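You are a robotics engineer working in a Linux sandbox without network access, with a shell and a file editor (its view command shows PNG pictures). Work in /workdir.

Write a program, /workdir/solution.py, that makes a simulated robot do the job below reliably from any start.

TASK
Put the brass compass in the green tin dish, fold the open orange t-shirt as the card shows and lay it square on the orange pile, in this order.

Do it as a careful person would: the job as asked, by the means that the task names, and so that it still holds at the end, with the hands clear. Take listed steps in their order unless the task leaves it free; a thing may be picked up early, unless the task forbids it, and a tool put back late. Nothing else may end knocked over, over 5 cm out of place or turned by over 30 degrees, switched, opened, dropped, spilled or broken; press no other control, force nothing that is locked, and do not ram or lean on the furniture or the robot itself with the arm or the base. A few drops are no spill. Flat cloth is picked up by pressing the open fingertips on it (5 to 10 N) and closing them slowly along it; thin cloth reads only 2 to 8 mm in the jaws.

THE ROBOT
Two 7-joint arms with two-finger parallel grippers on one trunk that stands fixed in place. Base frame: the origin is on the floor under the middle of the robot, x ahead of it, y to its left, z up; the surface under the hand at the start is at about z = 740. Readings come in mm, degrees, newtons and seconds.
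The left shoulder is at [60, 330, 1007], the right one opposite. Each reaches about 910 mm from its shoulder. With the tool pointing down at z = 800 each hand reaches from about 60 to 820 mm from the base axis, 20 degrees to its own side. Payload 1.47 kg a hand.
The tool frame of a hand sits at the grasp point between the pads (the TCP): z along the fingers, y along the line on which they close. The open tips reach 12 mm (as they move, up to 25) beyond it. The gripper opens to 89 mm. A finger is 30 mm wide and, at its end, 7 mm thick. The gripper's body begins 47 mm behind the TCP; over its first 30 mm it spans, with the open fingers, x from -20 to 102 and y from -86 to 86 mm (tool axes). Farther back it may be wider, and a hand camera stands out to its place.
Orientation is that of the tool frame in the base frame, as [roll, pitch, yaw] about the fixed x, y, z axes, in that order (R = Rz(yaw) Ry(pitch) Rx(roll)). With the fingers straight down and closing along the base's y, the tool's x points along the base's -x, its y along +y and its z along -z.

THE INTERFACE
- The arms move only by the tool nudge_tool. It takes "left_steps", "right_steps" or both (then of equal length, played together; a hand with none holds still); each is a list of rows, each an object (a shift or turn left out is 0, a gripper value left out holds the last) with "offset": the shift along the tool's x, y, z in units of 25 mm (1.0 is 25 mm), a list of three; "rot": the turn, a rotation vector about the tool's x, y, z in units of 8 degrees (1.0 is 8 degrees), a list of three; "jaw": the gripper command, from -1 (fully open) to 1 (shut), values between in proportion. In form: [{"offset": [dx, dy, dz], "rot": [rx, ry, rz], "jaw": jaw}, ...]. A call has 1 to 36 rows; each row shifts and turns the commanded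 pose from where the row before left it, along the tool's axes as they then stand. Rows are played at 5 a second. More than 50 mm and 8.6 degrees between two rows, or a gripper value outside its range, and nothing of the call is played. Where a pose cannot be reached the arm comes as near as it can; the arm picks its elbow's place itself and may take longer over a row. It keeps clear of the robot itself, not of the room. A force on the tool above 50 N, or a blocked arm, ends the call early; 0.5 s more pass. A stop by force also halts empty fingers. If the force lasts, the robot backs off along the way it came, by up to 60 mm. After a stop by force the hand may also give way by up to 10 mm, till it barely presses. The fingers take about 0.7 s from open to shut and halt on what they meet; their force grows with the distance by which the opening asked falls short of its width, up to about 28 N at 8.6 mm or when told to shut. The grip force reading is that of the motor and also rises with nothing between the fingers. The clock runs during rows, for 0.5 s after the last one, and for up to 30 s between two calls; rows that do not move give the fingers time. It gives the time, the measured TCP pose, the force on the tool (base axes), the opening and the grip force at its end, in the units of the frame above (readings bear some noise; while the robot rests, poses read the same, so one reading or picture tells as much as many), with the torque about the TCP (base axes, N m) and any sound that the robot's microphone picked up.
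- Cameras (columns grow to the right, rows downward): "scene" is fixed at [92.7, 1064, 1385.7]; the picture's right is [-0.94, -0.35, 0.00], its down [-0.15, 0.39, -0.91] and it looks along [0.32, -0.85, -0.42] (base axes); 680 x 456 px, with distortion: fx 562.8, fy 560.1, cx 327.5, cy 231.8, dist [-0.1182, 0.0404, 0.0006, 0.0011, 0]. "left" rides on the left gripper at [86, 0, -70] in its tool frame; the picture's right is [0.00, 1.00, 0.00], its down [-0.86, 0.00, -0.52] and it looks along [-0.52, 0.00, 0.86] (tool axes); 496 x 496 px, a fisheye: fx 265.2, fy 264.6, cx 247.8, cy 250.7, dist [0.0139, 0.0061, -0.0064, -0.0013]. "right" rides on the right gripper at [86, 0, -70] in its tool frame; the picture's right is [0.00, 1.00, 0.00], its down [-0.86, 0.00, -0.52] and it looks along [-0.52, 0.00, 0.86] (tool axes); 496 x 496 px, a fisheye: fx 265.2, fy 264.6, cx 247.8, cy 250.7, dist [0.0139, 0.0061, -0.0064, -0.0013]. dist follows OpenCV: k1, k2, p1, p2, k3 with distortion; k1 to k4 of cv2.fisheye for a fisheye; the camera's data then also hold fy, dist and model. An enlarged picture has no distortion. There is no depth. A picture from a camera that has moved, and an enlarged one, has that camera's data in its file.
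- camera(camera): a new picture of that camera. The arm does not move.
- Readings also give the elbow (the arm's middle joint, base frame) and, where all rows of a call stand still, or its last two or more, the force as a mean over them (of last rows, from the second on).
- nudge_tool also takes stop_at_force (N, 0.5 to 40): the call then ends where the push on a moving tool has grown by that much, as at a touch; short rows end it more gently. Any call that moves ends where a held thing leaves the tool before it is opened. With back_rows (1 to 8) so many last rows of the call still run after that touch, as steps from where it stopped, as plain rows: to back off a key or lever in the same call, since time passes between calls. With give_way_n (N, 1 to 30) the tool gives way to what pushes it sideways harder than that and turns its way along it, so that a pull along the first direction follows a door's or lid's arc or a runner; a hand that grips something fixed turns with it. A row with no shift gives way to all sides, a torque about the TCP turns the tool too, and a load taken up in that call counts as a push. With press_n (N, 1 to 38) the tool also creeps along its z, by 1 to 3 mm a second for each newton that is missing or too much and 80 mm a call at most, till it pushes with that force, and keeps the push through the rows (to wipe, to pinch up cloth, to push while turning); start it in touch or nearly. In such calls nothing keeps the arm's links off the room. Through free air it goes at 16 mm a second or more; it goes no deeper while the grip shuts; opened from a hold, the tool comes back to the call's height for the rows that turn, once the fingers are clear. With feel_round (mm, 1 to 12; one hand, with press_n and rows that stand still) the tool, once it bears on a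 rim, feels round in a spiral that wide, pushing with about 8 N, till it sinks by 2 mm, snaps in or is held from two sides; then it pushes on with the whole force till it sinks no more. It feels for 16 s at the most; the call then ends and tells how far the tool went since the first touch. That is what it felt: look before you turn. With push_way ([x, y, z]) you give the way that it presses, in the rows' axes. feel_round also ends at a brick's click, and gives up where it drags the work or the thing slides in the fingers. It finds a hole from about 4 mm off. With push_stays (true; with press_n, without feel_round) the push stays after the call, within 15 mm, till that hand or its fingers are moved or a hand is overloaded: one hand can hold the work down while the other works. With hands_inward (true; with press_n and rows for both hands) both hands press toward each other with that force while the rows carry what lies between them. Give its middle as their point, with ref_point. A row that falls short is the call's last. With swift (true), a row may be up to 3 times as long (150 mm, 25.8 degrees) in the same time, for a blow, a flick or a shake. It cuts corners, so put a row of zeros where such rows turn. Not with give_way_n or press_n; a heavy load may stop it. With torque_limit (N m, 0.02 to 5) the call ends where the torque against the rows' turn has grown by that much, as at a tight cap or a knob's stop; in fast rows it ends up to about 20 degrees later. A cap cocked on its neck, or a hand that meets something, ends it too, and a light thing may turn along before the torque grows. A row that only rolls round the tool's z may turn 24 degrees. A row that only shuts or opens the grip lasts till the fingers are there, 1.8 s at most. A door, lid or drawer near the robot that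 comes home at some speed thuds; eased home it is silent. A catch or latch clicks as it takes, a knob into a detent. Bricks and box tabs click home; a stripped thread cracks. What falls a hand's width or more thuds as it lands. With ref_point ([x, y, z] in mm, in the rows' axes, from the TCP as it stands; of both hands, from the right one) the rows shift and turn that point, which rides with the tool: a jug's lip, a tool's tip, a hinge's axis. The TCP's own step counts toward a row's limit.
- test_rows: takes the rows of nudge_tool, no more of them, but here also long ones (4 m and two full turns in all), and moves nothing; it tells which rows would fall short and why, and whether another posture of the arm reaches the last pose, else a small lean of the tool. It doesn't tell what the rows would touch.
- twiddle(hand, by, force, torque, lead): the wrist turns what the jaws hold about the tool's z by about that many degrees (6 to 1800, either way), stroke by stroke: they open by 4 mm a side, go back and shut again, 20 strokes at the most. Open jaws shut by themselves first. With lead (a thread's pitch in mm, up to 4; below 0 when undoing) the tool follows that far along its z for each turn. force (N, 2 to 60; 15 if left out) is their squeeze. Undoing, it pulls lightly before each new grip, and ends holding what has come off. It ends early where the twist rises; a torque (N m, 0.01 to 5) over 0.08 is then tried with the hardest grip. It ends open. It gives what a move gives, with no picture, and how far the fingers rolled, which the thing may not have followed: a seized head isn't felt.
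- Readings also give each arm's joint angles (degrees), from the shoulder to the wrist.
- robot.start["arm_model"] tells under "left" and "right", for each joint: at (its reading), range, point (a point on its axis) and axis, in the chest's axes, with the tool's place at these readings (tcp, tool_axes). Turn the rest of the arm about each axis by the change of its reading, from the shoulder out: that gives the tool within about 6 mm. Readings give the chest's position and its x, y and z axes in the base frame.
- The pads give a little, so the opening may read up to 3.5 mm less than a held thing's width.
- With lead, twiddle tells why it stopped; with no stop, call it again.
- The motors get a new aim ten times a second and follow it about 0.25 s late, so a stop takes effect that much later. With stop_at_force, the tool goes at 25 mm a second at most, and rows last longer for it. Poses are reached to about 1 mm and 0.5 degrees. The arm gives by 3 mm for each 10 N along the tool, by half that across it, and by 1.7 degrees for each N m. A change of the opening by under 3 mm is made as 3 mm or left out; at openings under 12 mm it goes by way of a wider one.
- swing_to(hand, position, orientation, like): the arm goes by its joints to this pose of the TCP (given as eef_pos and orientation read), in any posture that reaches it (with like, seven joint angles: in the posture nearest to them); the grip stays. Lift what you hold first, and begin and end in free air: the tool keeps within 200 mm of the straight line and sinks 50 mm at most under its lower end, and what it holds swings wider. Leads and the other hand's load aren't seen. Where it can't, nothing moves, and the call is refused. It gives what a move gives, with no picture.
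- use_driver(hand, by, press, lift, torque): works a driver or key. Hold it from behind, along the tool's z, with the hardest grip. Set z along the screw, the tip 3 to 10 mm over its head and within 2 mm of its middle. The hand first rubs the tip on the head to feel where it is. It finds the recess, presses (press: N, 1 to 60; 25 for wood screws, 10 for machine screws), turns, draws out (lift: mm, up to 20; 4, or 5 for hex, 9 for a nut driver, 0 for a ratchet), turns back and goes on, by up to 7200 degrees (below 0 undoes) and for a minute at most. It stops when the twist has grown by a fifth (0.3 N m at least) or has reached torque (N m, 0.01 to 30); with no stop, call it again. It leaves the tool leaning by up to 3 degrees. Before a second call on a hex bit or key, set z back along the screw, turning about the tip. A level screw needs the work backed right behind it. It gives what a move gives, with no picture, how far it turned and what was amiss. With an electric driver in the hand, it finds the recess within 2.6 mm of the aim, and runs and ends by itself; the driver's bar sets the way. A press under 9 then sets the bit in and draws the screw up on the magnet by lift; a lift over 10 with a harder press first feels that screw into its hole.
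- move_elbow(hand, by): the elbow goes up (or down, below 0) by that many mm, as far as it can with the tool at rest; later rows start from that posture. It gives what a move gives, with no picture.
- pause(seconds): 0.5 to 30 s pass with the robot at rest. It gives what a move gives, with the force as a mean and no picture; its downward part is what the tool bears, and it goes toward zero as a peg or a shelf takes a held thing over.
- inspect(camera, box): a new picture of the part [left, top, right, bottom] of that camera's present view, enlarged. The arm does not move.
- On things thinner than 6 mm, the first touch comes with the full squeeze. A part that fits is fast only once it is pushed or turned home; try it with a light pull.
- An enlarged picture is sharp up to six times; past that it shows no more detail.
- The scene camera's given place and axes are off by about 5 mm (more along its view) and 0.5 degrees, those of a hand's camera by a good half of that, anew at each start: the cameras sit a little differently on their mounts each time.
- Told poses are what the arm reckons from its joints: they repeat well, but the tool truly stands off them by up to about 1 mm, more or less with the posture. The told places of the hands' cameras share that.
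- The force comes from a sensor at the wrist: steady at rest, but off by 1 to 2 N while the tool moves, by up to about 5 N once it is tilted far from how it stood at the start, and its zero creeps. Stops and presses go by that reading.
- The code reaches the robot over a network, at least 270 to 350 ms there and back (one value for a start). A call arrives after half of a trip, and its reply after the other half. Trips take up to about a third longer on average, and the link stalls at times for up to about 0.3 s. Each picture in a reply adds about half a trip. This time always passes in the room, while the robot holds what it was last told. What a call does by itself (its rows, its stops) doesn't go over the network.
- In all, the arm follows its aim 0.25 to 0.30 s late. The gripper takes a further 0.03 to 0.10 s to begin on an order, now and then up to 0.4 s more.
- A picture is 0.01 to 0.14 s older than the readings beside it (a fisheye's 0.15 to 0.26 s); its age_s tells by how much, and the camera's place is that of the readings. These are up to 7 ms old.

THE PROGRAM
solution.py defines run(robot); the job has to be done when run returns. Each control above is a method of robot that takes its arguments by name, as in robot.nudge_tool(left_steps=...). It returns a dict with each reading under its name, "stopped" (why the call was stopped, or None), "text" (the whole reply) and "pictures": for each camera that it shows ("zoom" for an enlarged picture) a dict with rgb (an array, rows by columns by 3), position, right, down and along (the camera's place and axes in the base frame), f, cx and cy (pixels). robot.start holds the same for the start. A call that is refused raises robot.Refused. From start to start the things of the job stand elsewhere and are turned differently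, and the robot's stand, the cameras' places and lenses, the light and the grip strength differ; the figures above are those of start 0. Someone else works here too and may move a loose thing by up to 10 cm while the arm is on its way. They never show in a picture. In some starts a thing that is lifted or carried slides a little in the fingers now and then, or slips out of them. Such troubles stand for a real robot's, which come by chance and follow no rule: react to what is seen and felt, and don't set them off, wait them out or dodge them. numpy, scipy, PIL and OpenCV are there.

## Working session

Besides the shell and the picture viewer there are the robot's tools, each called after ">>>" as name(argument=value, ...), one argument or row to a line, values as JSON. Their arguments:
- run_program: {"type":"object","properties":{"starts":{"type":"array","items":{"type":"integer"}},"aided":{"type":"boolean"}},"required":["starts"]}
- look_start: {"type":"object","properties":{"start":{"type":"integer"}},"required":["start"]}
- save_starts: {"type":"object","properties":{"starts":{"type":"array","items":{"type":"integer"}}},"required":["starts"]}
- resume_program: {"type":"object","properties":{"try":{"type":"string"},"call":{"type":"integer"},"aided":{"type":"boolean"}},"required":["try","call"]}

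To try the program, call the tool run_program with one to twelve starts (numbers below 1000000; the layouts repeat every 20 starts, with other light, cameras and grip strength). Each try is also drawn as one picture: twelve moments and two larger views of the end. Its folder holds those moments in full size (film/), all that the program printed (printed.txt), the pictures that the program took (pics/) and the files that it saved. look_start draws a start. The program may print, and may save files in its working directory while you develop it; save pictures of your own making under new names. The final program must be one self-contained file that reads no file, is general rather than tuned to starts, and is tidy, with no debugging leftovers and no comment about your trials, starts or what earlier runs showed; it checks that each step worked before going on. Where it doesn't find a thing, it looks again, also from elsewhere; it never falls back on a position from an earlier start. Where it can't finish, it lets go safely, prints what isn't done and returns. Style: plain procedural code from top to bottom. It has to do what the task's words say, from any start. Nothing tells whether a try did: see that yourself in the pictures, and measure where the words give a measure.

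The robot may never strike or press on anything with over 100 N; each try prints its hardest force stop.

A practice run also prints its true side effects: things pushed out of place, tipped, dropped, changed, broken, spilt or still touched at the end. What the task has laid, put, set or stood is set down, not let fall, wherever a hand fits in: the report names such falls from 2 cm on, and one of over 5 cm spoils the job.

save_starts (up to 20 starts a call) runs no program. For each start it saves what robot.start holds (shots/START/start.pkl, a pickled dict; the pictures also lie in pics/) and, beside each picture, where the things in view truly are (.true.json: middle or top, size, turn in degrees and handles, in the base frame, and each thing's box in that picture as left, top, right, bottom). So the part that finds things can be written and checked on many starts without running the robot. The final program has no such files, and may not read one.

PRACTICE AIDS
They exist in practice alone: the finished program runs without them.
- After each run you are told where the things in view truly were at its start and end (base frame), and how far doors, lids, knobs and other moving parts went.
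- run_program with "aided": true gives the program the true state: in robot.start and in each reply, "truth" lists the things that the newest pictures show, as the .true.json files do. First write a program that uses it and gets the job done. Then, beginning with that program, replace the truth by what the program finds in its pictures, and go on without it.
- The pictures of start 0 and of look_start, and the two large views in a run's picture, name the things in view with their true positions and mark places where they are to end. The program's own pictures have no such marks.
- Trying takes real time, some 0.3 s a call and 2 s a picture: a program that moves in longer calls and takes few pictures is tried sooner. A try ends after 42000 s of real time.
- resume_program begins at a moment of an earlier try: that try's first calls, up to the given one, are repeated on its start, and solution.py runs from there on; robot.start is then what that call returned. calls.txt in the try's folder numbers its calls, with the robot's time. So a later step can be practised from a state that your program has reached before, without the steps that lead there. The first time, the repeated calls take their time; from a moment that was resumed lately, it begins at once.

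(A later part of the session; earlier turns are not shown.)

View /workdir/runs/002_start0/pics/001_zoom.png

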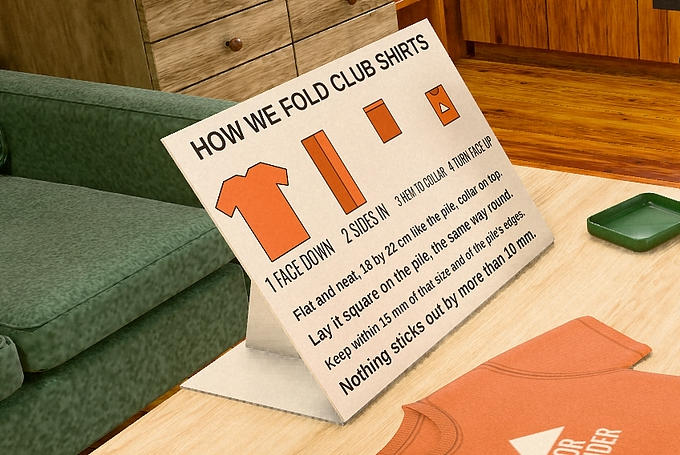

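View /workdir/runs/002_start0/pics/002_zoom.png

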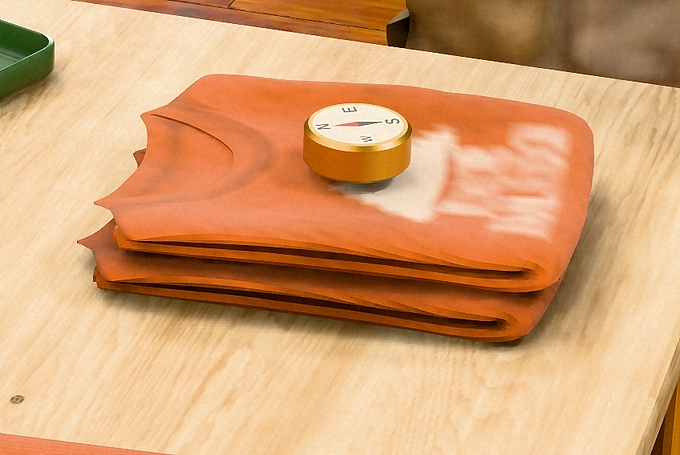

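View /workdir/runs/002_start0/pics/003_zoom.png

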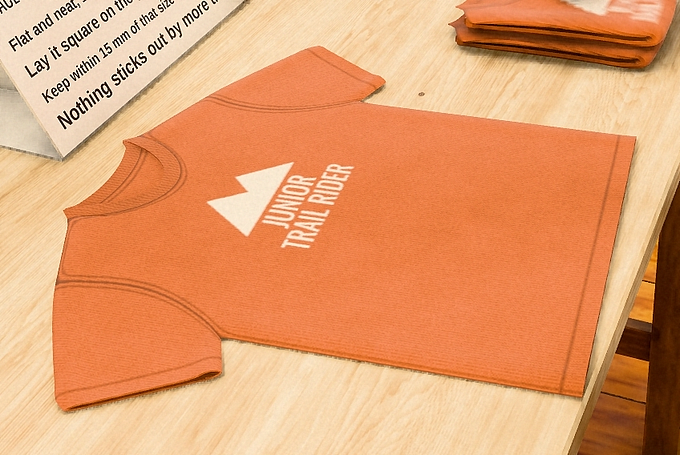

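View /workdir/runs/002_start0/film.png

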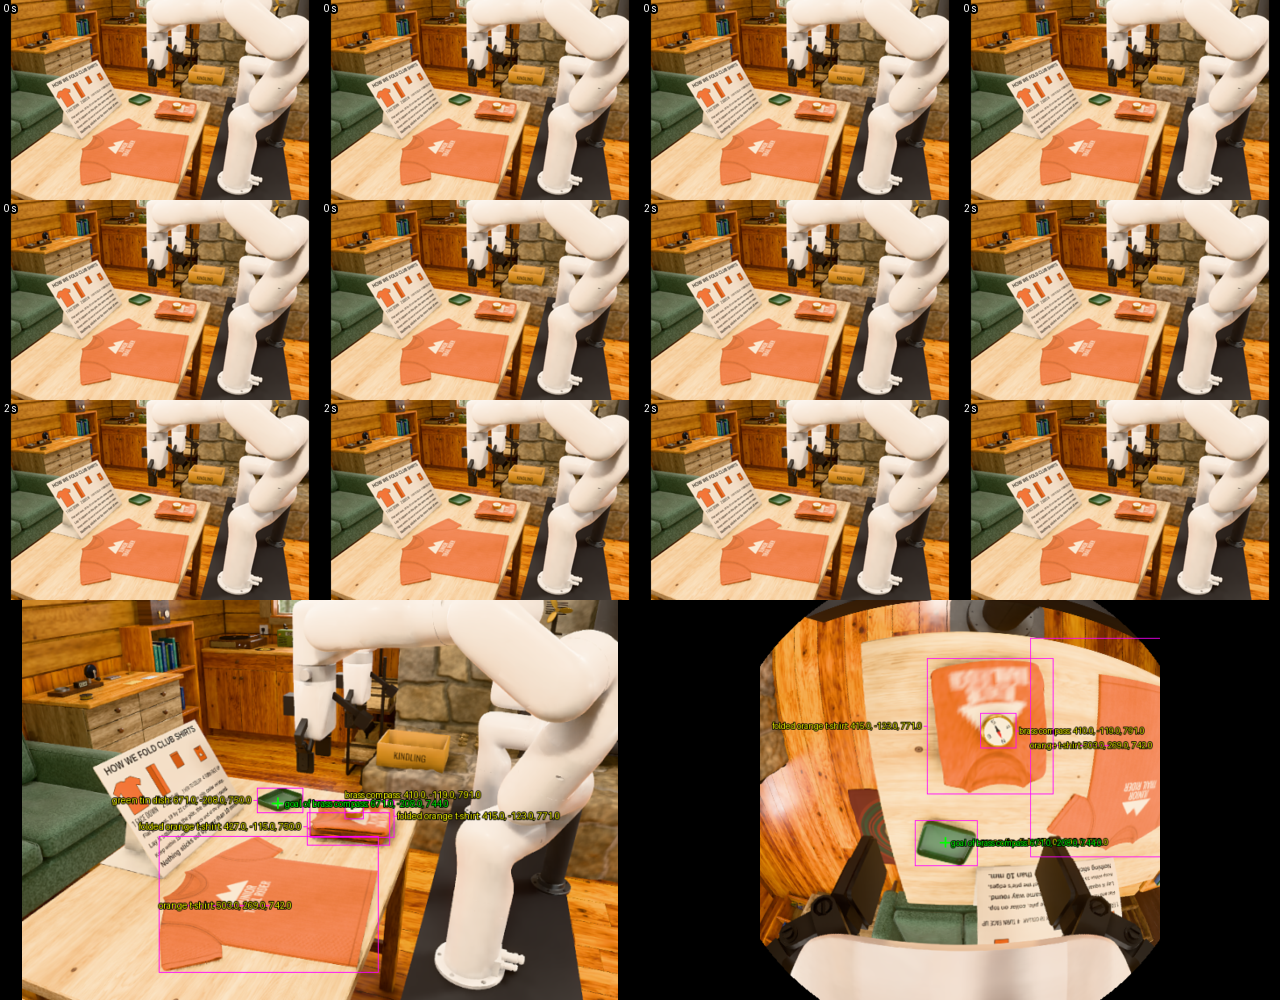

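```bash
cd /workdir; mkdir -p view; cat > ov.py <<'EOF'
import pickle, json, numpy as np, cv2
ims=[]
for i in range(20):
    s=pickle.load(open(f'shots/{i}/start.pkl','rb'))
    im=s['pictures']['scene']['rgb'].copy()
    cv2.putText(im,str(i),(10,40),0,1.3,(255,255,0),3)
    ims.append(cv2.resize(im,(480,322),interpolation=cv2.INTER_AREA))
    th={}
    for c in ['scene','left','right']:
        for t in json.load(open(f'shots/{i}/pics/000_{c}.true.json'))['things']:
            th[(t['name'],tuple(t.get('centre',t.get('top'))))]=t
    print('---',i, s['left_eef_pos'], s['right_eef_pos'], s['left_orientation'], s['right_orientation'], s['pictures']['scene']['position'], s['chest position'])
    for t in th.values():
        print('   ',{k:v for k,v in t.items() if k not in('box','corners','tilt')})
M=np.vstack([np.hstack(ims[r*4:r*4+4]) for r in range(5)])
cv2.imwrite('view/ov.png',M[...,::-1])
EOF
python3 ov.py
```

```text
--- 0 [395.2, 240.9, 1072.5] [428.9, -173.9, 1039.5] [180.0, 0.0, -179.9] [-180.0, 0.0, -179.9] [  92.7 1064.  1385.7] [-0.1, 0.1, 1006.9]
    {'name': 'brass compass', 'centre': [410.0, -119.0, 791.0], 'size': [50.0, 50.0, 19.0], 'yaw': -60.0, 'foot_top_z': [782.0, 801.0]}
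    {'name': 'compass dish', 'top': [671.0, -208.0, 744.0], 'size': [114.0, 94.0], 'yaw': -109.0}
    {'name': 'orange t-shirt', 'centre': [503.0, 269.0, 742.0], 'top_z': 748.0, 'own_corners': [[253.0, 406.0, 742.0], [293.0, 76.0, 742.0], [647.0, 32.0, 743.0], [586.0, 533.0, 743.0]], 'lies_open': 1.0, 'neck': [704.0, 293.0, 742.0]}
    {'name': 'folded orange t-shirt', 'centre': [415.0, -123.0, 771.0], 'size': [189.0, 229.0, 21.0], 'yaw': -83.0, 'foot_top_z': [761.0, 782.0]}
    {'name': 'folded orange t-shirt', 'centre': [427.0, -115.0, 750.0], 'size': [189.0, 229.0, 21.0], 'yaw': -86.0, 'foot_top_z': [738.0, 762.0]}
    {'name': 'green tin dish', 'centre': [671.0, -208.0, 750.0], 'size': [120.0, 100.0, 20.0], 'yaw': -109.0, 'foot_top_z': [740.0, 760.0]}
--- 1 [426.9, 178.1, 1030.4] [567.4, -282.2, 994.5] [-179.9, 0.1, -180.0] [-180.0, 0.1, 180.0] [ 265.4  755.1 1073.8] [-0.1, -0.1, 1006.9]
    {'name': 'brass compass', 'centre': [354.0, -209.0, 791.0], 'size': [50.0, 50.0, 19.0], 'yaw': -58.0, 'foot_top_z': [782.0, 801.0]}
    {'name': 'compass dish', 'top': [596.0, -239.0, 744.0], 'size': [114.0, 94.0], 'yaw': -113.0}
    {'name': 'orange t-shirt', 'centre': [471.0, 166.0, 742.0], 'top_z': 748.0, 'own_corners': [[221.0, 303.0, 742.0], [262.0, -28.0, 742.0], [616.0, -71.0, 743.0], [554.0, 430.0, 743.0]], 'lies_open': 1.0, 'neck': [672.0, 191.0, 742.0]}
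    {'name': 'green tin dish', 'centre': [596.0, -239.0, 750.0], 'size': [120.0, 100.0, 20.0], 'yaw': -113.0, 'foot_top_z': [740.0, 760.0]}
    {'name': 'folding card', 'centre': [785.0, -140.0, 873.0], 'size': [420.0, 193.0, 265.0], 'yaw': -92.0, 'foot_top_z': [740.0, 1005.0]}
    {'name': 'folded orange t-shirt', 'centre': [359.0, -213.0, 771.0], 'size': [189.0, 229.0, 21.0], 'yaw': -82.0, 'foot_top_z': [761.0, 782.0]}
    {'name': 'folded orange t-shirt', 'centre': [371.0, -202.0, 750.0], 'size': [189.0, 229.0, 21.0], 'yaw': -84.0, 'foot_top_z': [738.0, 762.0]}
--- 2 [499.2, 106.8, 1039.7] [535.1, -344.2, 984.2] [-180.0, 0.0, -180.0] [-180.0, 0.1, 180.0] [ 316.8  701.1 1213. ] [-0.0, 0.0, 1007.0]
    {'name': 'brass compass', 'centre': [424.0, -266.0, 791.0], 'size': [50.0, 50.0, 19.0], 'yaw': -44.0, 'foot_top_z': [782.0, 801.0]}
    {'name': 'compass dish', 'top': [649.0, -274.0, 744.0], 'size': [114.0, 94.0], 'yaw': -80.0}
    {'name': 'orange t-shirt', 'centre': [512.0, 180.0, 742.0], 'top_z': 748.0, 'own_corners': [[262.0, 317.0, 742.0], [303.0, -14.0, 742.0], [657.0, -57.0, 743.0], [595.0, 444.0, 743.0]], 'lies_open': 1.0, 'neck': [713.0, 204.0, 742.0]}
    {'name': 'folded orange t-shirt', 'centre': [431.0, -269.0, 771.0], 'size': [189.0, 229.0, 21.0], 'yaw': -68.0, 'foot_top_z': [761.0, 782.0]}
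    {'name': 'folded orange t-shirt', 'centre': [439.0, -261.0, 750.0], 'size': [189.0, 229.0, 21.0], 'yaw': -71.0, 'foot_top_z': [738.0, 762.0]}
    {'name': 'green tin dish', 'centre': [649.0, -274.0, 750.0], 'size': [120.0, 100.0, 20.0], 'yaw': -80.0, 'foot_top_z': [740.0, 760.0]}
    {'name': 'folding card', 'centre': [823.0, -178.0, 873.0], 'size': [420.0, 193.0, 265.0], 'yaw': -90.0, 'foot_top_z': [740.0, 1005.0]}
--- 3 [374.9, 113.8, 1080.2] [446.4, -253.1, 1014.0] [-180.0, 0.0, -180.0] [-180.0, 0.1, -180.0] [  90.6  619.3 1047.7] [0.0, 0.1, 1007.1]
    {'name': 'brass compass', 'centre': [445.0, -240.0, 791.0], 'size': [50.0, 50.0, 19.0], 'yaw': -65.0, 'foot_top_z': [782.0, 801.0]}
    {'name': 'compass dish', 'top': [684.0, -304.0, 744.0], 'size': [114.0, 94.0], 'yaw': -92.0}
    {'name': 'orange t-shirt', 'centre': [553.0, 149.0, 742.0], 'top_z': 749.0, 'own_corners': [[304.0, 287.0, 742.0], [343.0, -43.0, 742.0], [696.0, -88.0, 743.0], [637.0, 413.0, 743.0]], 'lies_open': 1.0, 'neck': [754.0, 173.0, 742.0]}
    {'name': 'folded orange t-shirt', 'centre': [450.0, -244.0, 771.0], 'size': [189.0, 229.0, 21.0], 'yaw': -88.0, 'foot_top_z': [761.0, 782.0]}
    {'name': 'folded orange t-shirt', 'centre': [460.0, -240.0, 750.0], 'size': [189.0, 229.0, 21.0], 'yaw': -91.0, 'foot_top_z': [738.0, 762.0]}
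    {'name': 'green tin dish', 'centre': [684.0, -304.0, 750.0], 'size': [120.0, 100.0, 20.0], 'yaw': -92.0, 'foot_top_z': [740.0, 760.0]}
--- 4 [466.9, 238.5, 1014.2] [373.0, -121.5, 1071.9] [180.0, 0.1, 180.0] [179.9, 0.1, -180.0] [  62.5  674.4 1226.4] [0.0, 0.1, 1007.1]
    {'name': 'brass compass', 'centre': [378.0, -116.0, 791.0], 'size': [50.0, 50.0, 19.0], 'yaw': -68.0, 'foot_top_z': [782.0, 801.0]}
    {'name': 'compass dish', 'top': [597.0, -225.0, 744.0], 'size': [114.0, 94.0], 'yaw': -96.0}
    {'name': 'orange t-shirt', 'centre': [455.0, 203.0, 742.0], 'top_z': 749.0, 'own_corners': [[206.0, 342.0, 742.0], [244.0, 12.0, 742.0], [597.0, -35.0, 743.0], [541.0, 466.0, 743.0]], 'lies_open': 1.0, 'neck': [657.0, 226.0, 742.0]}
    {'name': 'folded orange t-shirt', 'centre': [383.0, -121.0, 771.0], 'size': [189.0, 229.0, 21.0], 'yaw': -92.0, 'foot_top_z': [761.0, 782.0]}
    {'name': 'folded orange t-shirt', 'centre': [393.0, -119.0, 750.0], 'size': [189.0, 229.0, 21.0], 'yaw': -94.0, 'foot_top_z': [738.0, 762.0]}
    {'name': 'green tin dish', 'centre': [597.0, -225.0, 750.0], 'size': [120.0, 100.0, 20.0], 'yaw': -96.0, 'foot_top_z': [740.0, 760.0]}
--- 5 [449.4, 111.3, 1038.6] [421.8, -190.5, 1052.1] [179.9, -0.1, -180.0] [-179.9, 0.0, 180.0] [ 335.7  733.5 1111.1] [-0.2, 0.1, 1007.1]
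    {'name': 'brass compass', 'centre': [394.0, -259.0, 791.0], 'size': [50.0, 50.0, 19.0], 'yaw': -59.0, 'foot_top_z': [782.0, 801.0]}
    {'name': 'compass dish', 'top': [669.0, -198.0, 744.0], 'size': [114.0, 94.0], 'yaw': -97.0}
    {'name': 'orange t-shirt', 'centre': [521.0, 166.0, 742.0], 'top_z': 748.0, 'own_corners': [[271.0, 303.0, 742.0], [312.0, -28.0, 742.0], [666.0, -71.0, 743.0], [604.0, 431.0, 743.0]], 'lies_open': 1.0, 'neck': [722.0, 191.0, 742.0]}
    {'name': 'folded orange t-shirt', 'centre': [399.0, -263.0, 771.0], 'size': [189.0, 229.0, 21.0], 'yaw': -83.0, 'foot_top_z': [761.0, 782.0]}
    {'name': 'folded orange t-shirt', 'centre': [411.0, -254.0, 750.0], 'size': [189.0, 229.0, 21.0], 'yaw': -86.0, 'foot_top_z': [738.0, 762.0]}
    {'name': 'green tin dish', 'centre': [669.0, -198.0, 750.0], 'size': [120.0, 100.0, 20.0], 'yaw': -97.0, 'foot_top_z': [740.0, 760.0]}
--- 6 [483.2, 227.1, 975.1] [440.9, -140.1, 1029.8] [-180.0, 0.0, -179.9] [-180.0, 0.0, 180.0] [ -32.9 -754.  1094.8] [-0.0, 0.1, 1006.9]
    {'name': 'brass compass', 'centre': [380.0, -145.0, 791.0], 'size': [50.0, 50.0, 19.0], 'yaw': -69.0, 'foot_top_z': [782.0, 801.0]}
    {'name': 'compass dish', 'top': [597.0, -192.0, 744.0], 'size': [114.0, 94.0], 'yaw': -101.0}
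    {'name': 'orange t-shirt', 'centre': [471.0, 216.0, 742.0], 'top_z': 748.0, 'own_corners': [[221.0, 353.0, 742.0], [262.0, 22.0, 742.0], [616.0, -21.0, 743.0], [554.0, 480.0, 743.0]], 'lies_open': 1.0, 'neck': [672.0, 241.0, 742.0]}
    {'name': 'folded orange t-shirt', 'centre': [384.0, -150.0, 771.0], 'size': [189.0, 229.0, 21.0], 'yaw': -93.0, 'foot_top_z': [761.0, 782.0]}
    {'name': 'folded orange t-shirt', 'centre': [394.0, -150.0, 750.0], 'size': [189.0, 229.0, 21.0], 'yaw': -95.0, 'foot_top_z': [738.0, 762.0]}
    {'name': 'green tin dish', 'centre': [597.0, -192.0, 750.0], 'size': [120.0, 100.0, 20.0], 'yaw': -101.0, 'foot_top_z': [740.0, 760.0]}
    {'name': 'folding card', 'centre': [771.0, -163.0, 873.0], 'size': [420.0, 193.0, 265.0], 'yaw': -90.0, 'foot_top_z': [740.0, 1005.0]}
--- 7 [536.6, 198.9, 984.6] [423.3, -186.3, 1073.8] [-180.0, 0.1, -179.9] [-179.9, 0.1, -179.7] [ 138.  -862.4 1082.9] [0.0, 0.2, 1007.1]
    {'name': 'brass compass', 'centre': [398.0, -258.0, 791.0], 'size': [50.0, 50.0, 19.0], 'yaw': -60.0, 'foot_top_z': [782.0, 801.0]}
    {'name': 'compass dish', 'top': [628.0, -244.0, 744.0], 'size': [114.0, 94.0], 'yaw': -96.0}
    {'name': 'orange t-shirt', 'centre': [521.0, 166.0, 742.0], 'top_z': 748.0, 'own_corners': [[271.0, 303.0, 742.0], [312.0, -28.0, 742.0], [666.0, -71.0, 743.0], [604.0, 431.0, 743.0]], 'lies_open': 1.0, 'neck': [722.0, 191.0, 742.0]}
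    {'name': 'folded orange t-shirt', 'centre': [403.0, -262.0, 771.0], 'size': [189.0, 229.0, 21.0], 'yaw': -84.0, 'foot_top_z': [761.0, 782.0]}
    {'name': 'folded orange t-shirt', 'centre': [415.0, -254.0, 750.0], 'size': [189.0, 229.0, 21.0], 'yaw': -86.0, 'foot_top_z': [738.0, 762.0]}
    {'name': 'green tin dish', 'centre': [628.0, -244.0, 750.0], 'size': [120.0, 100.0, 20.0], 'yaw': -96.0, 'foot_top_z': [740.0, 760.0]}
--- 8 [462.3, 234.1, 1025.2] [427.4, -178.3, 1048.3] [-180.0, 0.0, -180.0] [179.9, 0.1, 180.0] [ 236.7 -775.3 1167.8] [-0.2, 0.2, 1007.1]
    {'name': 'brass compass', 'centre': [420.0, -151.0, 791.0], 'size': [50.0, 50.0, 19.0], 'yaw': -76.0, 'foot_top_z': [782.0, 801.0]}
    {'name': 'compass dish', 'top': [650.0, -165.0, 744.0], 'size': [114.0, 94.0], 'yaw': -89.0}
    {'name': 'orange t-shirt', 'centre': [521.0, 216.0, 742.0], 'top_z': 748.0, 'own_corners': [[271.0, 353.0, 742.0], [312.0, 22.0, 742.0], [666.0, -21.0, 743.0], [604.0, 481.0, 743.0]], 'lies_open': 1.0, 'neck': [722.0, 241.0, 742.0]}
    {'name': 'folded orange t-shirt', 'centre': [424.0, -157.0, 771.0], 'size': [189.0, 229.0, 21.0], 'yaw': -100.0, 'foot_top_z': [761.0, 782.0]}
    {'name': 'folded orange t-shirt', 'centre': [433.0, -159.0, 750.0], 'size': [189.0, 229.0, 21.0], 'yaw': -102.0, 'foot_top_z': [738.0, 762.0]}
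    {'name': 'green tin dish', 'centre': [650.0, -165.0, 750.0], 'size': [120.0, 100.0, 20.0], 'yaw': -89.0, 'foot_top_z': [740.0, 760.0]}
--- 9 [406.4, 222.6, 1081.9] [531.0, -201.3, 991.8] [180.0, -0.1, -179.8] [-180.0, 0.0, -180.0] [ 287.3 -819.3 1189.7] [0.0, -0.1, 1006.8]
    {'name': 'brass compass', 'centre': [380.0, -172.0, 791.0], 'size': [50.0, 50.0, 19.0], 'yaw': -67.0, 'foot_top_z': [782.0, 801.0]}
    {'name': 'compass dish', 'top': [598.0, -186.0, 744.0], 'size': [114.0, 94.0], 'yaw': -85.0}
    {'name': 'orange t-shirt', 'centre': [471.0, 216.0, 742.0], 'top_z': 748.0, 'own_corners': [[221.0, 353.0, 742.0], [262.0, 22.0, 742.0], [616.0, -21.0, 743.0], [554.0, 480.0, 743.0]], 'lies_open': 1.0, 'neck': [672.0, 241.0, 742.0]}
    {'name': 'green tin dish', 'centre': [598.0, -186.0, 750.0], 'size': [120.0, 100.0, 20.0], 'yaw': -85.0, 'foot_top_z': [740.0, 760.0]}
    {'name': 'folded orange t-shirt', 'centre': [385.0, -177.0, 771.0], 'size': [189.0, 229.0, 21.0], 'yaw': -91.0, 'foot_top_z': [761.0, 782.0]}
    {'name': 'folded orange t-shirt', 'centre': [395.0, -175.0, 750.0], 'size': [189.0, 229.0, 21.0], 'yaw': -93.0, 'foot_top_z': [738.0, 762.0]}
    {'name': 'folding card', 'centre': [779.0, -138.0, 873.0], 'size': [420.0, 193.0, 265.0], 'yaw': -91.0, 'foot_top_z': [740.0, 1005.0]}
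--- 10 [437.4, 153.1, 1058.2] [428.3, -176.4, 1059.0] [180.0, 0.0, -179.8] [180.0, 0.1, -180.0] [  21.5  698.1 1150.2] [0.1, 0.1, 1007.0]
    {'name': 'brass compass', 'centre': [366.0, -224.0, 791.0], 'size': [50.0, 50.0, 19.0], 'yaw': -50.0, 'foot_top_z': [782.0, 801.0]}
    {'name': 'compass dish', 'top': [595.0, -183.0, 744.0], 'size': [114.0, 94.0], 'yaw': -100.0}
    {'name': 'orange t-shirt', 'centre': [455.0, 223.0, 742.0], 'top_z': 748.0, 'own_corners': [[204.0, 359.0, 742.0], [246.0, 29.0, 742.0], [601.0, -13.0, 743.0], [537.0, 488.0, 743.0]], 'lies_open': 1.0, 'neck': [656.0, 248.0, 742.0]}
    {'name': 'folded orange t-shirt', 'centre': [371.0, -227.0, 771.0], 'size': [189.0, 229.0, 21.0], 'yaw': -74.0, 'foot_top_z': [761.0, 782.0]}
    {'name': 'folded orange t-shirt', 'centre': [381.0, -216.0, 750.0], 'size': [189.0, 229.0, 21.0], 'yaw': -77.0, 'foot_top_z': [738.0, 762.0]}
    {'name': 'green tin dish', 'centre': [595.0, -183.0, 750.0], 'size': [120.0, 100.0, 20.0], 'yaw': -100.0, 'foot_top_z': [740.0, 760.0]}
    {'name': 'folding card', 'centre': [784.0, -115.0, 873.0], 'size': [420.0, 193.0, 265.0], 'yaw': -89.0, 'foot_top_z': [740.0, 1005.0]}
--- 11 [430.9, 170.5, 1021.7] [433.3, -163.4, 1028.5] [180.0, 0.1, -179.9] [-180.0, 0.0, -180.0] [  40.1  655.8 1124.6] [0.0, 0.1, 1007.3]
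    {'name': 'brass compass', 'centre': [405.0, -257.0, 791.0], 'size': [50.0, 50.0, 19.0], 'yaw': -62.0, 'foot_top_z': [782.0, 801.0]}
    {'name': 'compass dish', 'top': [631.0, -222.0, 744.0], 'size': [114.0, 94.0], 'yaw': -78.0}
    {'name': 'orange t-shirt', 'centre': [521.0, 216.0, 742.0], 'top_z': 748.0, 'own_corners': [[271.0, 353.0, 742.0], [312.0, 22.0, 742.0], [666.0, -21.0, 743.0], [604.0, 481.0, 743.0]], 'lies_open': 1.0, 'neck': [722.0, 241.0, 742.0]}
    {'name': 'folded orange t-shirt', 'centre': [410.0, -261.0, 771.0], 'size': [189.0, 229.0, 21.0], 'yaw': -86.0, 'foot_top_z': [761.0, 782.0]}
    {'name': 'folded orange t-shirt', 'centre': [422.0, -255.0, 750.0], 'size': [189.0, 229.0, 21.0], 'yaw': -89.0, 'foot_top_z': [738.0, 762.0]}
    {'name': 'green tin dish', 'centre': [631.0, -222.0, 750.0], 'size': [120.0, 100.0, 20.0], 'yaw': -78.0, 'foot_top_z': [740.0, 760.0]}
--- 12 [398.6, 236.1, 1057.6] [457.8, -72.4, 998.0] [179.9, 0.1, -179.8] [180.0, 0.1, 180.0] [ 327.3 -764.9 1087.6] [-0.1, -0.0, 1007.1]
    {'name': 'brass compass', 'centre': [363.0, -168.0, 791.0], 'size': [50.0, 50.0, 19.0], 'yaw': -82.0, 'foot_top_z': [782.0, 801.0]}
    {'name': 'compass dish', 'top': [604.0, -73.0, 744.0], 'size': [114.0, 94.0], 'yaw': -71.0}
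    {'name': 'orange t-shirt', 'centre': [471.0, 266.0, 742.0], 'top_z': 748.0, 'own_corners': [[221.0, 403.0, 742.0], [261.0, 72.0, 742.0], [616.0, 29.0, 743.0], [554.0, 530.0, 743.0]], 'lies_open': 1.0, 'neck': [672.0, 291.0, 742.0]}
    {'name': 'folded orange t-shirt', 'centre': [366.0, -174.0, 771.0], 'size': [189.0, 229.0, 21.0], 'yaw': -106.0, 'foot_top_z': [761.0, 782.0]}
    {'name': 'folded orange t-shirt', 'centre': [376.0, -173.0, 750.0], 'size': [189.0, 229.0, 21.0], 'yaw': -108.0, 'foot_top_z': [738.0, 762.0]}
    {'name': 'green tin dish', 'centre': [604.0, -73.0, 750.0], 'size': [120.0, 100.0, 20.0], 'yaw': -71.0, 'foot_top_z': [740.0, 760.0]}
    {'name': 'folding card', 'centre': [794.0, -1.0, 873.0], 'size': [420.0, 193.0, 265.0], 'yaw': -87.0, 'foot_top_z': [740.0, 1005.0]}
--- 13 [408.8, 216.4, 1046.8] [445.5, -126.0, 1044.7] [-180.0, 0.0, 180.0] [179.9, 0.0, -180.0] [  79.9 -729.  1173.6] [0.0, -0.1, 1007.1]
    {'name': 'brass compass', 'centre': [422.0, -116.0, 791.0], 'size': [50.0, 50.0, 19.0], 'yaw': -86.0, 'foot_top_z': [782.0, 801.0]}
    {'name': 'compass dish', 'top': [644.0, -216.0, 744.0], 'size': [114.0, 94.0], 'yaw': -84.0}
    {'name': 'orange t-shirt', 'centre': [521.0, 266.0, 742.0], 'top_z': 748.0, 'own_corners': [[271.0, 403.0, 742.0], [311.0, 72.0, 742.0], [666.0, 29.0, 743.0], [604.0, 531.0, 743.0]], 'lies_open': 1.0, 'neck': [722.0, 291.0, 742.0]}
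    {'name': 'folded orange t-shirt', 'centre': [425.0, -122.0, 771.0], 'size': [189.0, 229.0, 21.0], 'yaw': -110.0, 'foot_top_z': [761.0, 782.0]}
    {'name': 'folded orange t-shirt', 'centre': [434.0, -119.0, 750.0], 'size': [189.0, 229.0, 21.0], 'yaw': -113.0, 'foot_top_z': [738.0, 762.0]}
    {'name': 'green tin dish', 'centre': [644.0, -216.0, 750.0], 'size': [120.0, 100.0, 20.0], 'yaw': -84.0, 'foot_top_z': [740.0, 760.0]}
    {'name': 'folding card', 'centre': [826.0, -103.0, 873.0], 'size': [420.0, 193.0, 265.0], 'yaw': -89.0, 'foot_top_z': [740.0, 1005.0]}
--- 14 [431.1, 169.1, 1049.3] [562.5, -293.6, 1015.2] [180.0, 0.0, -179.9] [180.0, 0.1, 180.0] [ 202.2 -877.  1075.1] [0.1, -0.0, 1007.0]
    {'name': 'brass compass', 'centre': [344.0, -270.0, 791.0], 'size': [50.0, 50.0, 19.0], 'yaw': -66.0, 'foot_top_z': [782.0, 801.0]}
    {'name': 'compass dish', 'top': [600.0, -254.0, 744.0], 'size': [114.0, 94.0], 'yaw': -98.0}
    {'name': 'orange t-shirt', 'centre': [471.0, 166.0, 742.0], 'top_z': 748.0, 'own_corners': [[221.0, 303.0, 742.0], [262.0, -28.0, 742.0], [616.0, -71.0, 743.0], [554.0, 430.0, 743.0]], 'lies_open': 1.0, 'neck': [672.0, 191.0, 742.0]}
    {'name': 'green tin dish', 'centre': [600.0, -254.0, 750.0], 'size': [120.0, 100.0, 20.0], 'yaw': -98.0, 'foot_top_z': [740.0, 760.0]}
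    {'name': 'folded orange t-shirt', 'centre': [349.0, -275.0, 771.0], 'size': [189.0, 229.0, 21.0], 'yaw': -89.0, 'foot_top_z': [761.0, 782.0]}
    {'name': 'folded orange t-shirt', 'centre': [359.0, -272.0, 750.0], 'size': [189.0, 229.0, 21.0], 'yaw': -92.0, 'foot_top_z': [738.0, 762.0]}
    {'name': 'folding card', 'centre': [793.0, -130.0, 873.0], 'size': [420.0, 193.0, 265.0], 'yaw': -91.0, 'foot_top_z': [740.0, 1005.0]}
--- 15 [376.1, 270.5, 1070.4] [440.8, -139.8, 1010.2] [-179.9, 0.0, -179.8] [-180.0, 0.0, -179.9] [ 258.1 -723.4 1240.5] [0.0, 0.1, 1006.9]
    {'name': 'brass compass', 'centre': [350.0, -144.0, 791.0], 'size': [50.0, 50.0, 19.0], 'yaw': -60.0, 'foot_top_z': [782.0, 801.0]}
    {'name': 'compass dish', 'top': [571.0, -125.0, 744.0], 'size': [114.0, 94.0], 'yaw': -91.0}
    {'name': 'orange t-shirt', 'centre': [471.0, 266.0, 742.0], 'top_z': 748.0, 'own_corners': [[221.0, 403.0, 742.0], [261.0, 72.0, 742.0], [616.0, 29.0, 743.0], [554.0, 530.0, 743.0]], 'lies_open': 1.0, 'neck': [672.0, 291.0, 742.0]}
    {'name': 'folded orange t-shirt', 'centre': [356.0, -148.0, 771.0], 'size': [189.0, 229.0, 21.0], 'yaw': -84.0, 'foot_top_z': [761.0, 782.0]}
    {'name': 'folded orange t-shirt', 'centre': [368.0, -140.0, 750.0], 'size': [189.0, 229.0, 21.0], 'yaw': -86.0, 'foot_top_z': [738.0, 762.0]}
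    {'name': 'green tin dish', 'centre': [571.0, -125.0, 750.0], 'size': [120.0, 100.0, 20.0], 'yaw': -91.0, 'foot_top_z': [740.0, 760.0]}
    {'name': 'folding card', 'centre': [785.0, -31.0, 873.0], 'size': [420.0, 193.0, 265.0], 'yaw': -87.0, 'foot_top_z': [740.0, 1005.0]}
--- 16 [426.2, 180.3, 1034.6] [441.6, -138.1, 1034.1] [180.0, 0.0, 180.0] [-180.0, 0.0, 180.0] [ 198.3  744.5 1118.3] [0.1, 0.0, 1007.0]
    {'name': 'brass compass', 'centre': [388.0, -221.0, 791.0], 'size': [50.0, 50.0, 19.0], 'yaw': -63.0, 'foot_top_z': [782.0, 801.0]}
    {'name': 'compass dish', 'top': [609.0, -144.0, 744.0], 'size': [114.0, 94.0], 'yaw': -98.0}
    {'name': 'orange t-shirt', 'centre': [471.0, 216.0, 742.0], 'top_z': 748.0, 'own_corners': [[221.0, 353.0, 742.0], [262.0, 22.0, 742.0], [616.0, -21.0, 743.0], [554.0, 480.0, 743.0]], 'lies_open': 1.0, 'neck': [672.0, 241.0, 742.0]}
    {'name': 'folded orange t-shirt', 'centre': [393.0, -226.0, 771.0], 'size': [189.0, 229.0, 21.0], 'yaw': -87.0, 'foot_top_z': [761.0, 782.0]}
    {'name': 'folded orange t-shirt', 'centre': [404.0, -220.0, 750.0], 'size': [189.0, 229.0, 21.0], 'yaw': -90.0, 'foot_top_z': [738.0, 762.0]}
    {'name': 'green tin dish', 'centre': [609.0, -144.0, 750.0], 'size': [120.0, 100.0, 20.0], 'yaw': -98.0, 'foot_top_z': [740.0, 760.0]}
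    {'name': 'folding card', 'centre': [788.0, -76.0, 873.0], 'size': [420.0, 193.0, 265.0], 'yaw': -87.0, 'foot_top_z': [740.0, 1005.0]}
--- 17 [394.0, 243.2, 1074.4] [445.3, -126.8, 1018.7] [180.0, 0.0, -180.0] [179.9, 0.1, 180.0] [  39.8  709.1 1258.5] [-0.1, -0.0, 1007.0]
    {'name': 'brass compass', 'centre': [338.0, -149.0, 791.0], 'size': [50.0, 50.0, 19.0], 'yaw': -63.0, 'foot_top_z': [782.0, 801.0]}
    {'name': 'compass dish', 'top': [570.0, -193.0, 744.0], 'size': [114.0, 94.0], 'yaw': -78.0}
    {'name': 'orange t-shirt', 'centre': [471.0, 266.0, 742.0], 'top_z': 748.0, 'own_corners': [[221.0, 403.0, 742.0], [262.0, 72.0, 742.0], [616.0, 29.0, 743.0], [554.0, 530.0, 743.0]], 'lies_open': 1.0, 'neck': [672.0, 290.0, 742.0]}
    {'name': 'folded orange t-shirt', 'centre': [343.0, -154.0, 771.0], 'size': [189.0, 229.0, 21.0], 'yaw': -87.0, 'foot_top_z': [761.0, 782.0]}
    {'name': 'folded orange t-shirt', 'centre': [354.0, -148.0, 750.0], 'size': [189.0, 229.0, 21.0], 'yaw': -89.0, 'foot_top_z': [738.0, 762.0]}
    {'name': 'green tin dish', 'centre': [570.0, -193.0, 750.0], 'size': [120.0, 100.0, 20.0], 'yaw': -78.0, 'foot_top_z': [740.0, 760.0]}
    {'name': 'folding card', 'centre': [784.0, -102.0, 873.0], 'size': [420.0, 193.0, 265.0], 'yaw': -93.0, 'foot_top_z': [740.0, 1005.0]}
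--- 18 [435.3, 157.5, 1005.1] [436.5, -154.8, 1047.9] [179.9, 0.0, -179.9] [-180.0, 0.2, 180.0] [ 301.1 -895.9 1099.2] [-0.1, 0.2, 1007.0]
    {'name': 'brass compass', 'centre': [426.0, -194.0, 791.0], 'size': [50.0, 50.0, 19.0], 'yaw': -72.0, 'foot_top_z': [782.0, 801.0]}
    {'name': 'compass dish', 'top': [647.0, -200.0, 744.0], 'size': [114.0, 94.0], 'yaw': -102.0}
    {'name': 'orange t-shirt', 'centre': [521.0, 166.0, 742.0], 'top_z': 748.0, 'own_corners': [[271.0, 303.0, 742.0], [312.0, -28.0, 742.0], [666.0, -71.0, 743.0], [604.0, 431.0, 743.0]], 'lies_open': 1.0, 'neck': [722.0, 191.0, 742.0]}
    {'name': 'folded orange t-shirt', 'centre': [431.0, -200.0, 771.0], 'size': [189.0, 229.0, 21.0], 'yaw': -96.0, 'foot_top_z': [761.0, 782.0]}
    {'name': 'folded orange t-shirt', 'centre': [441.0, -202.0, 750.0], 'size': [189.0, 229.0, 21.0], 'yaw': -99.0, 'foot_top_z': [738.0, 762.0]}
    {'name': 'green tin dish', 'centre': [647.0, -200.0, 750.0], 'size': [120.0, 100.0, 20.0], 'yaw': -102.0, 'foot_top_z': [740.0, 760.0]}
--- 19 [428.8, 174.2, 1077.1] [521.4, -190.7, 981.6] [180.0, 0.0, -179.9] [-180.0, 0.1, -180.0] [ 223.7 -866.7 1067.2] [0.1, 0.1, 1006.9]
    {'name': 'brass compass', 'centre': [378.0, -155.0, 791.0], 'size': [50.0, 50.0, 19.0], 'yaw': -56.0, 'foot_top_z': [782.0, 801.0]}
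    {'name': 'compass dish', 'top': [594.0, -264.0, 744.0], 'size': [114.0, 94.0], 'yaw': -96.0}
    {'name': 'orange t-shirt', 'centre': [471.0, 216.0, 742.0], 'top_z': 748.0, 'own_corners': [[221.0, 353.0, 742.0], [262.0, 22.0, 742.0], [616.0, -21.0, 743.0], [554.0, 480.0, 743.0]], 'lies_open': 1.0, 'neck': [672.0, 241.0, 742.0]}
    {'name': 'folded orange t-shirt', 'centre': [383.0, -159.0, 771.0], 'size': [189.0, 229.0, 21.0], 'yaw': -80.0, 'foot_top_z': [761.0, 782.0]}
    {'name': 'green tin dish', 'centre': [594.0, -264.0, 750.0], 'size': [120.0, 100.0, 20.0], 'yaw': -96.0, 'foot_top_z': [740.0, 760.0]}
    {'name': 'folded orange t-shirt', 'centre': [394.0, -147.0, 750.0], 'size': [189.0, 229.0, 21.0], 'yaw': -82.0, 'foot_top_z': [738.0, 762.0]}
    {'name': 'folding card', 'centre': [787.0, -142.0, 873.0], 'size': [420.0, 193.0, 265.0], 'yaw': -88.0, 'foot_top_z': [740.0, 1005.0]}
```

View /workdir/view/ov.png

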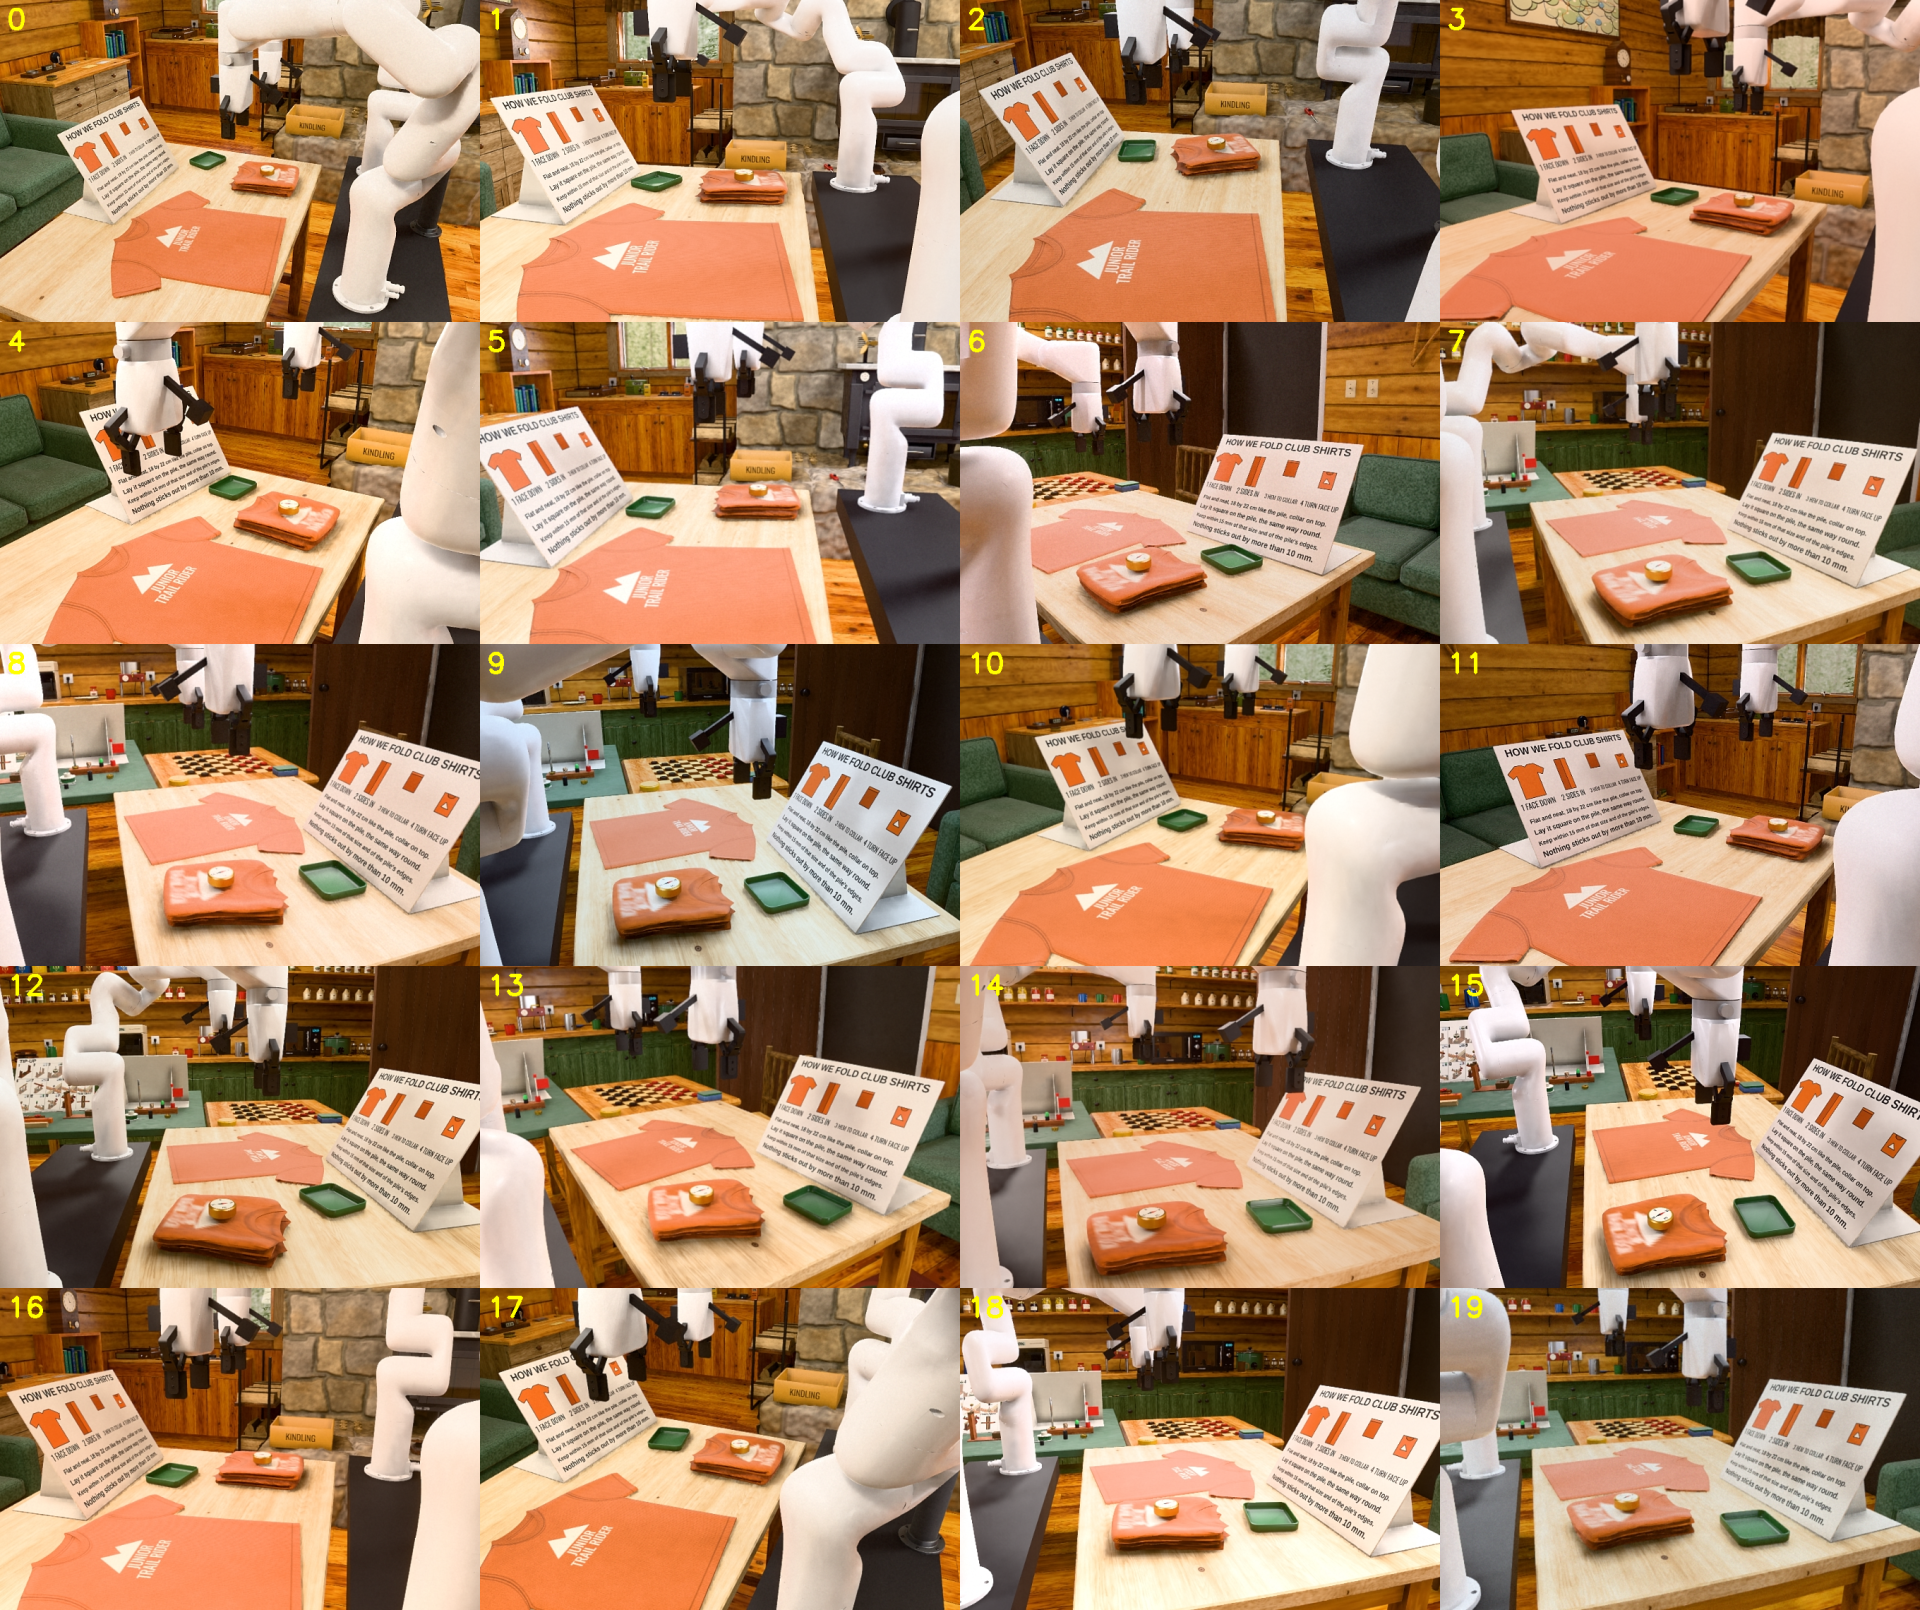

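```bash
cd /workdir; cat > geo.py <<'EOF'
import numpy as np, cv2, json, pickle
def project(pic, P):
    d = np.asarray(P, float) - np.asarray(pic["position"])
    x, y, z = d @ np.asarray(pic["right"]), d @ np.asarray(pic["down"]), d @ np.asarray(pic["along"])
    k = pic.get("dist")
    if pic.get("model") == "fisheye":
        r = np.hypot(x, y) + 1e-9
        t = np.arctan2(r, z)
        s = t * (1 + k[0]*t**2 + k[1]*t**4 + k[2]*t**6 + k[3]*t**8) / r
        a, b = x*s, y*s
        ok = t < 1.35
    else:
        ok = z > 1
        z = np.maximum(z, 1)
        a, b = x/z, y/z
        if k is not None:
            r2 = a*a+b*b
            ok = ok & (r2 < 1.0)
            g = 1 + k[0]*r2 + k[1]*r2**2 + k[4]*r2**3
            a, b = a*g + 2*k[2]*a*b + k[3]*(r2+2*a*a), b*g + k[2]*(r2+2*b*b) + 2*k[3]*a*b
    u, v = pic["cx"] + pic["f"]*a, pic["cy"] + pic.get("fy", pic["f"])*b
    return np.where(ok, u, -99), np.where(ok, v, -99)
def top(pic, z=742, x0=100, x1=1000, y0=-520, y1=760, s=1.0, grid=True):
    xs = np.arange(x1, x0, -s); ys = np.arange(y1, y0, -s)
    X, Y = np.meshgrid(xs, ys, indexing="ij")
    u, v = project(pic, np.stack([X, Y, np.full_like(X, z)], -1))
    im = cv2.remap(pic["rgb"], u.astype(np.float32), v.astype(np.float32), cv2.INTER_CUBIC)
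    if grid:
        for x in range(int(np.ceil(x0/100))*100, int(x1)+1, 100):
            for y in range(int(np.ceil(y0/100))*100, int(y1)+1, 100):
                cv2.drawMarker(im, (int((y1-y)/s), int((x1-x)/s)), (0,0,255), cv2.MARKER_CROSS, 7, 1)
            cv2.putText(im, str(x), (2, int((x1-x)/s)+4), 0, .4, (0,255,255), 1)
        for y in range(int(np.ceil(y0/100))*100, int(y1)+1, 100):
            cv2.putText(im, str(y), (int((y1-y)/s)-12, 12), 0, .4, (0,255,255), 1)
    return im
def load(path):
    path = path[:-4] if path.endswith('.png') else path
    p = json.load(open(path + ".json")); p["rgb"] = cv2.imread(path + ".png")[..., ::-1].copy()
    return p
def save(name, im):
    cv2.imwrite(name, np.ascontiguousarray(im[..., ::-1]))
EOF
python3 -c "
from geo import *
out=[]
for i in [0,1,3,12]:
    s=pickle.load(open(f'shots/{i}/start.pkl','rb'))
    out.append(np.hstack([top(s['pictures'][c],s=2.0) for c in ['left','right','scene']]))
save('view/a.png',np.vstack(out))
"
```

```text
(no output)
```

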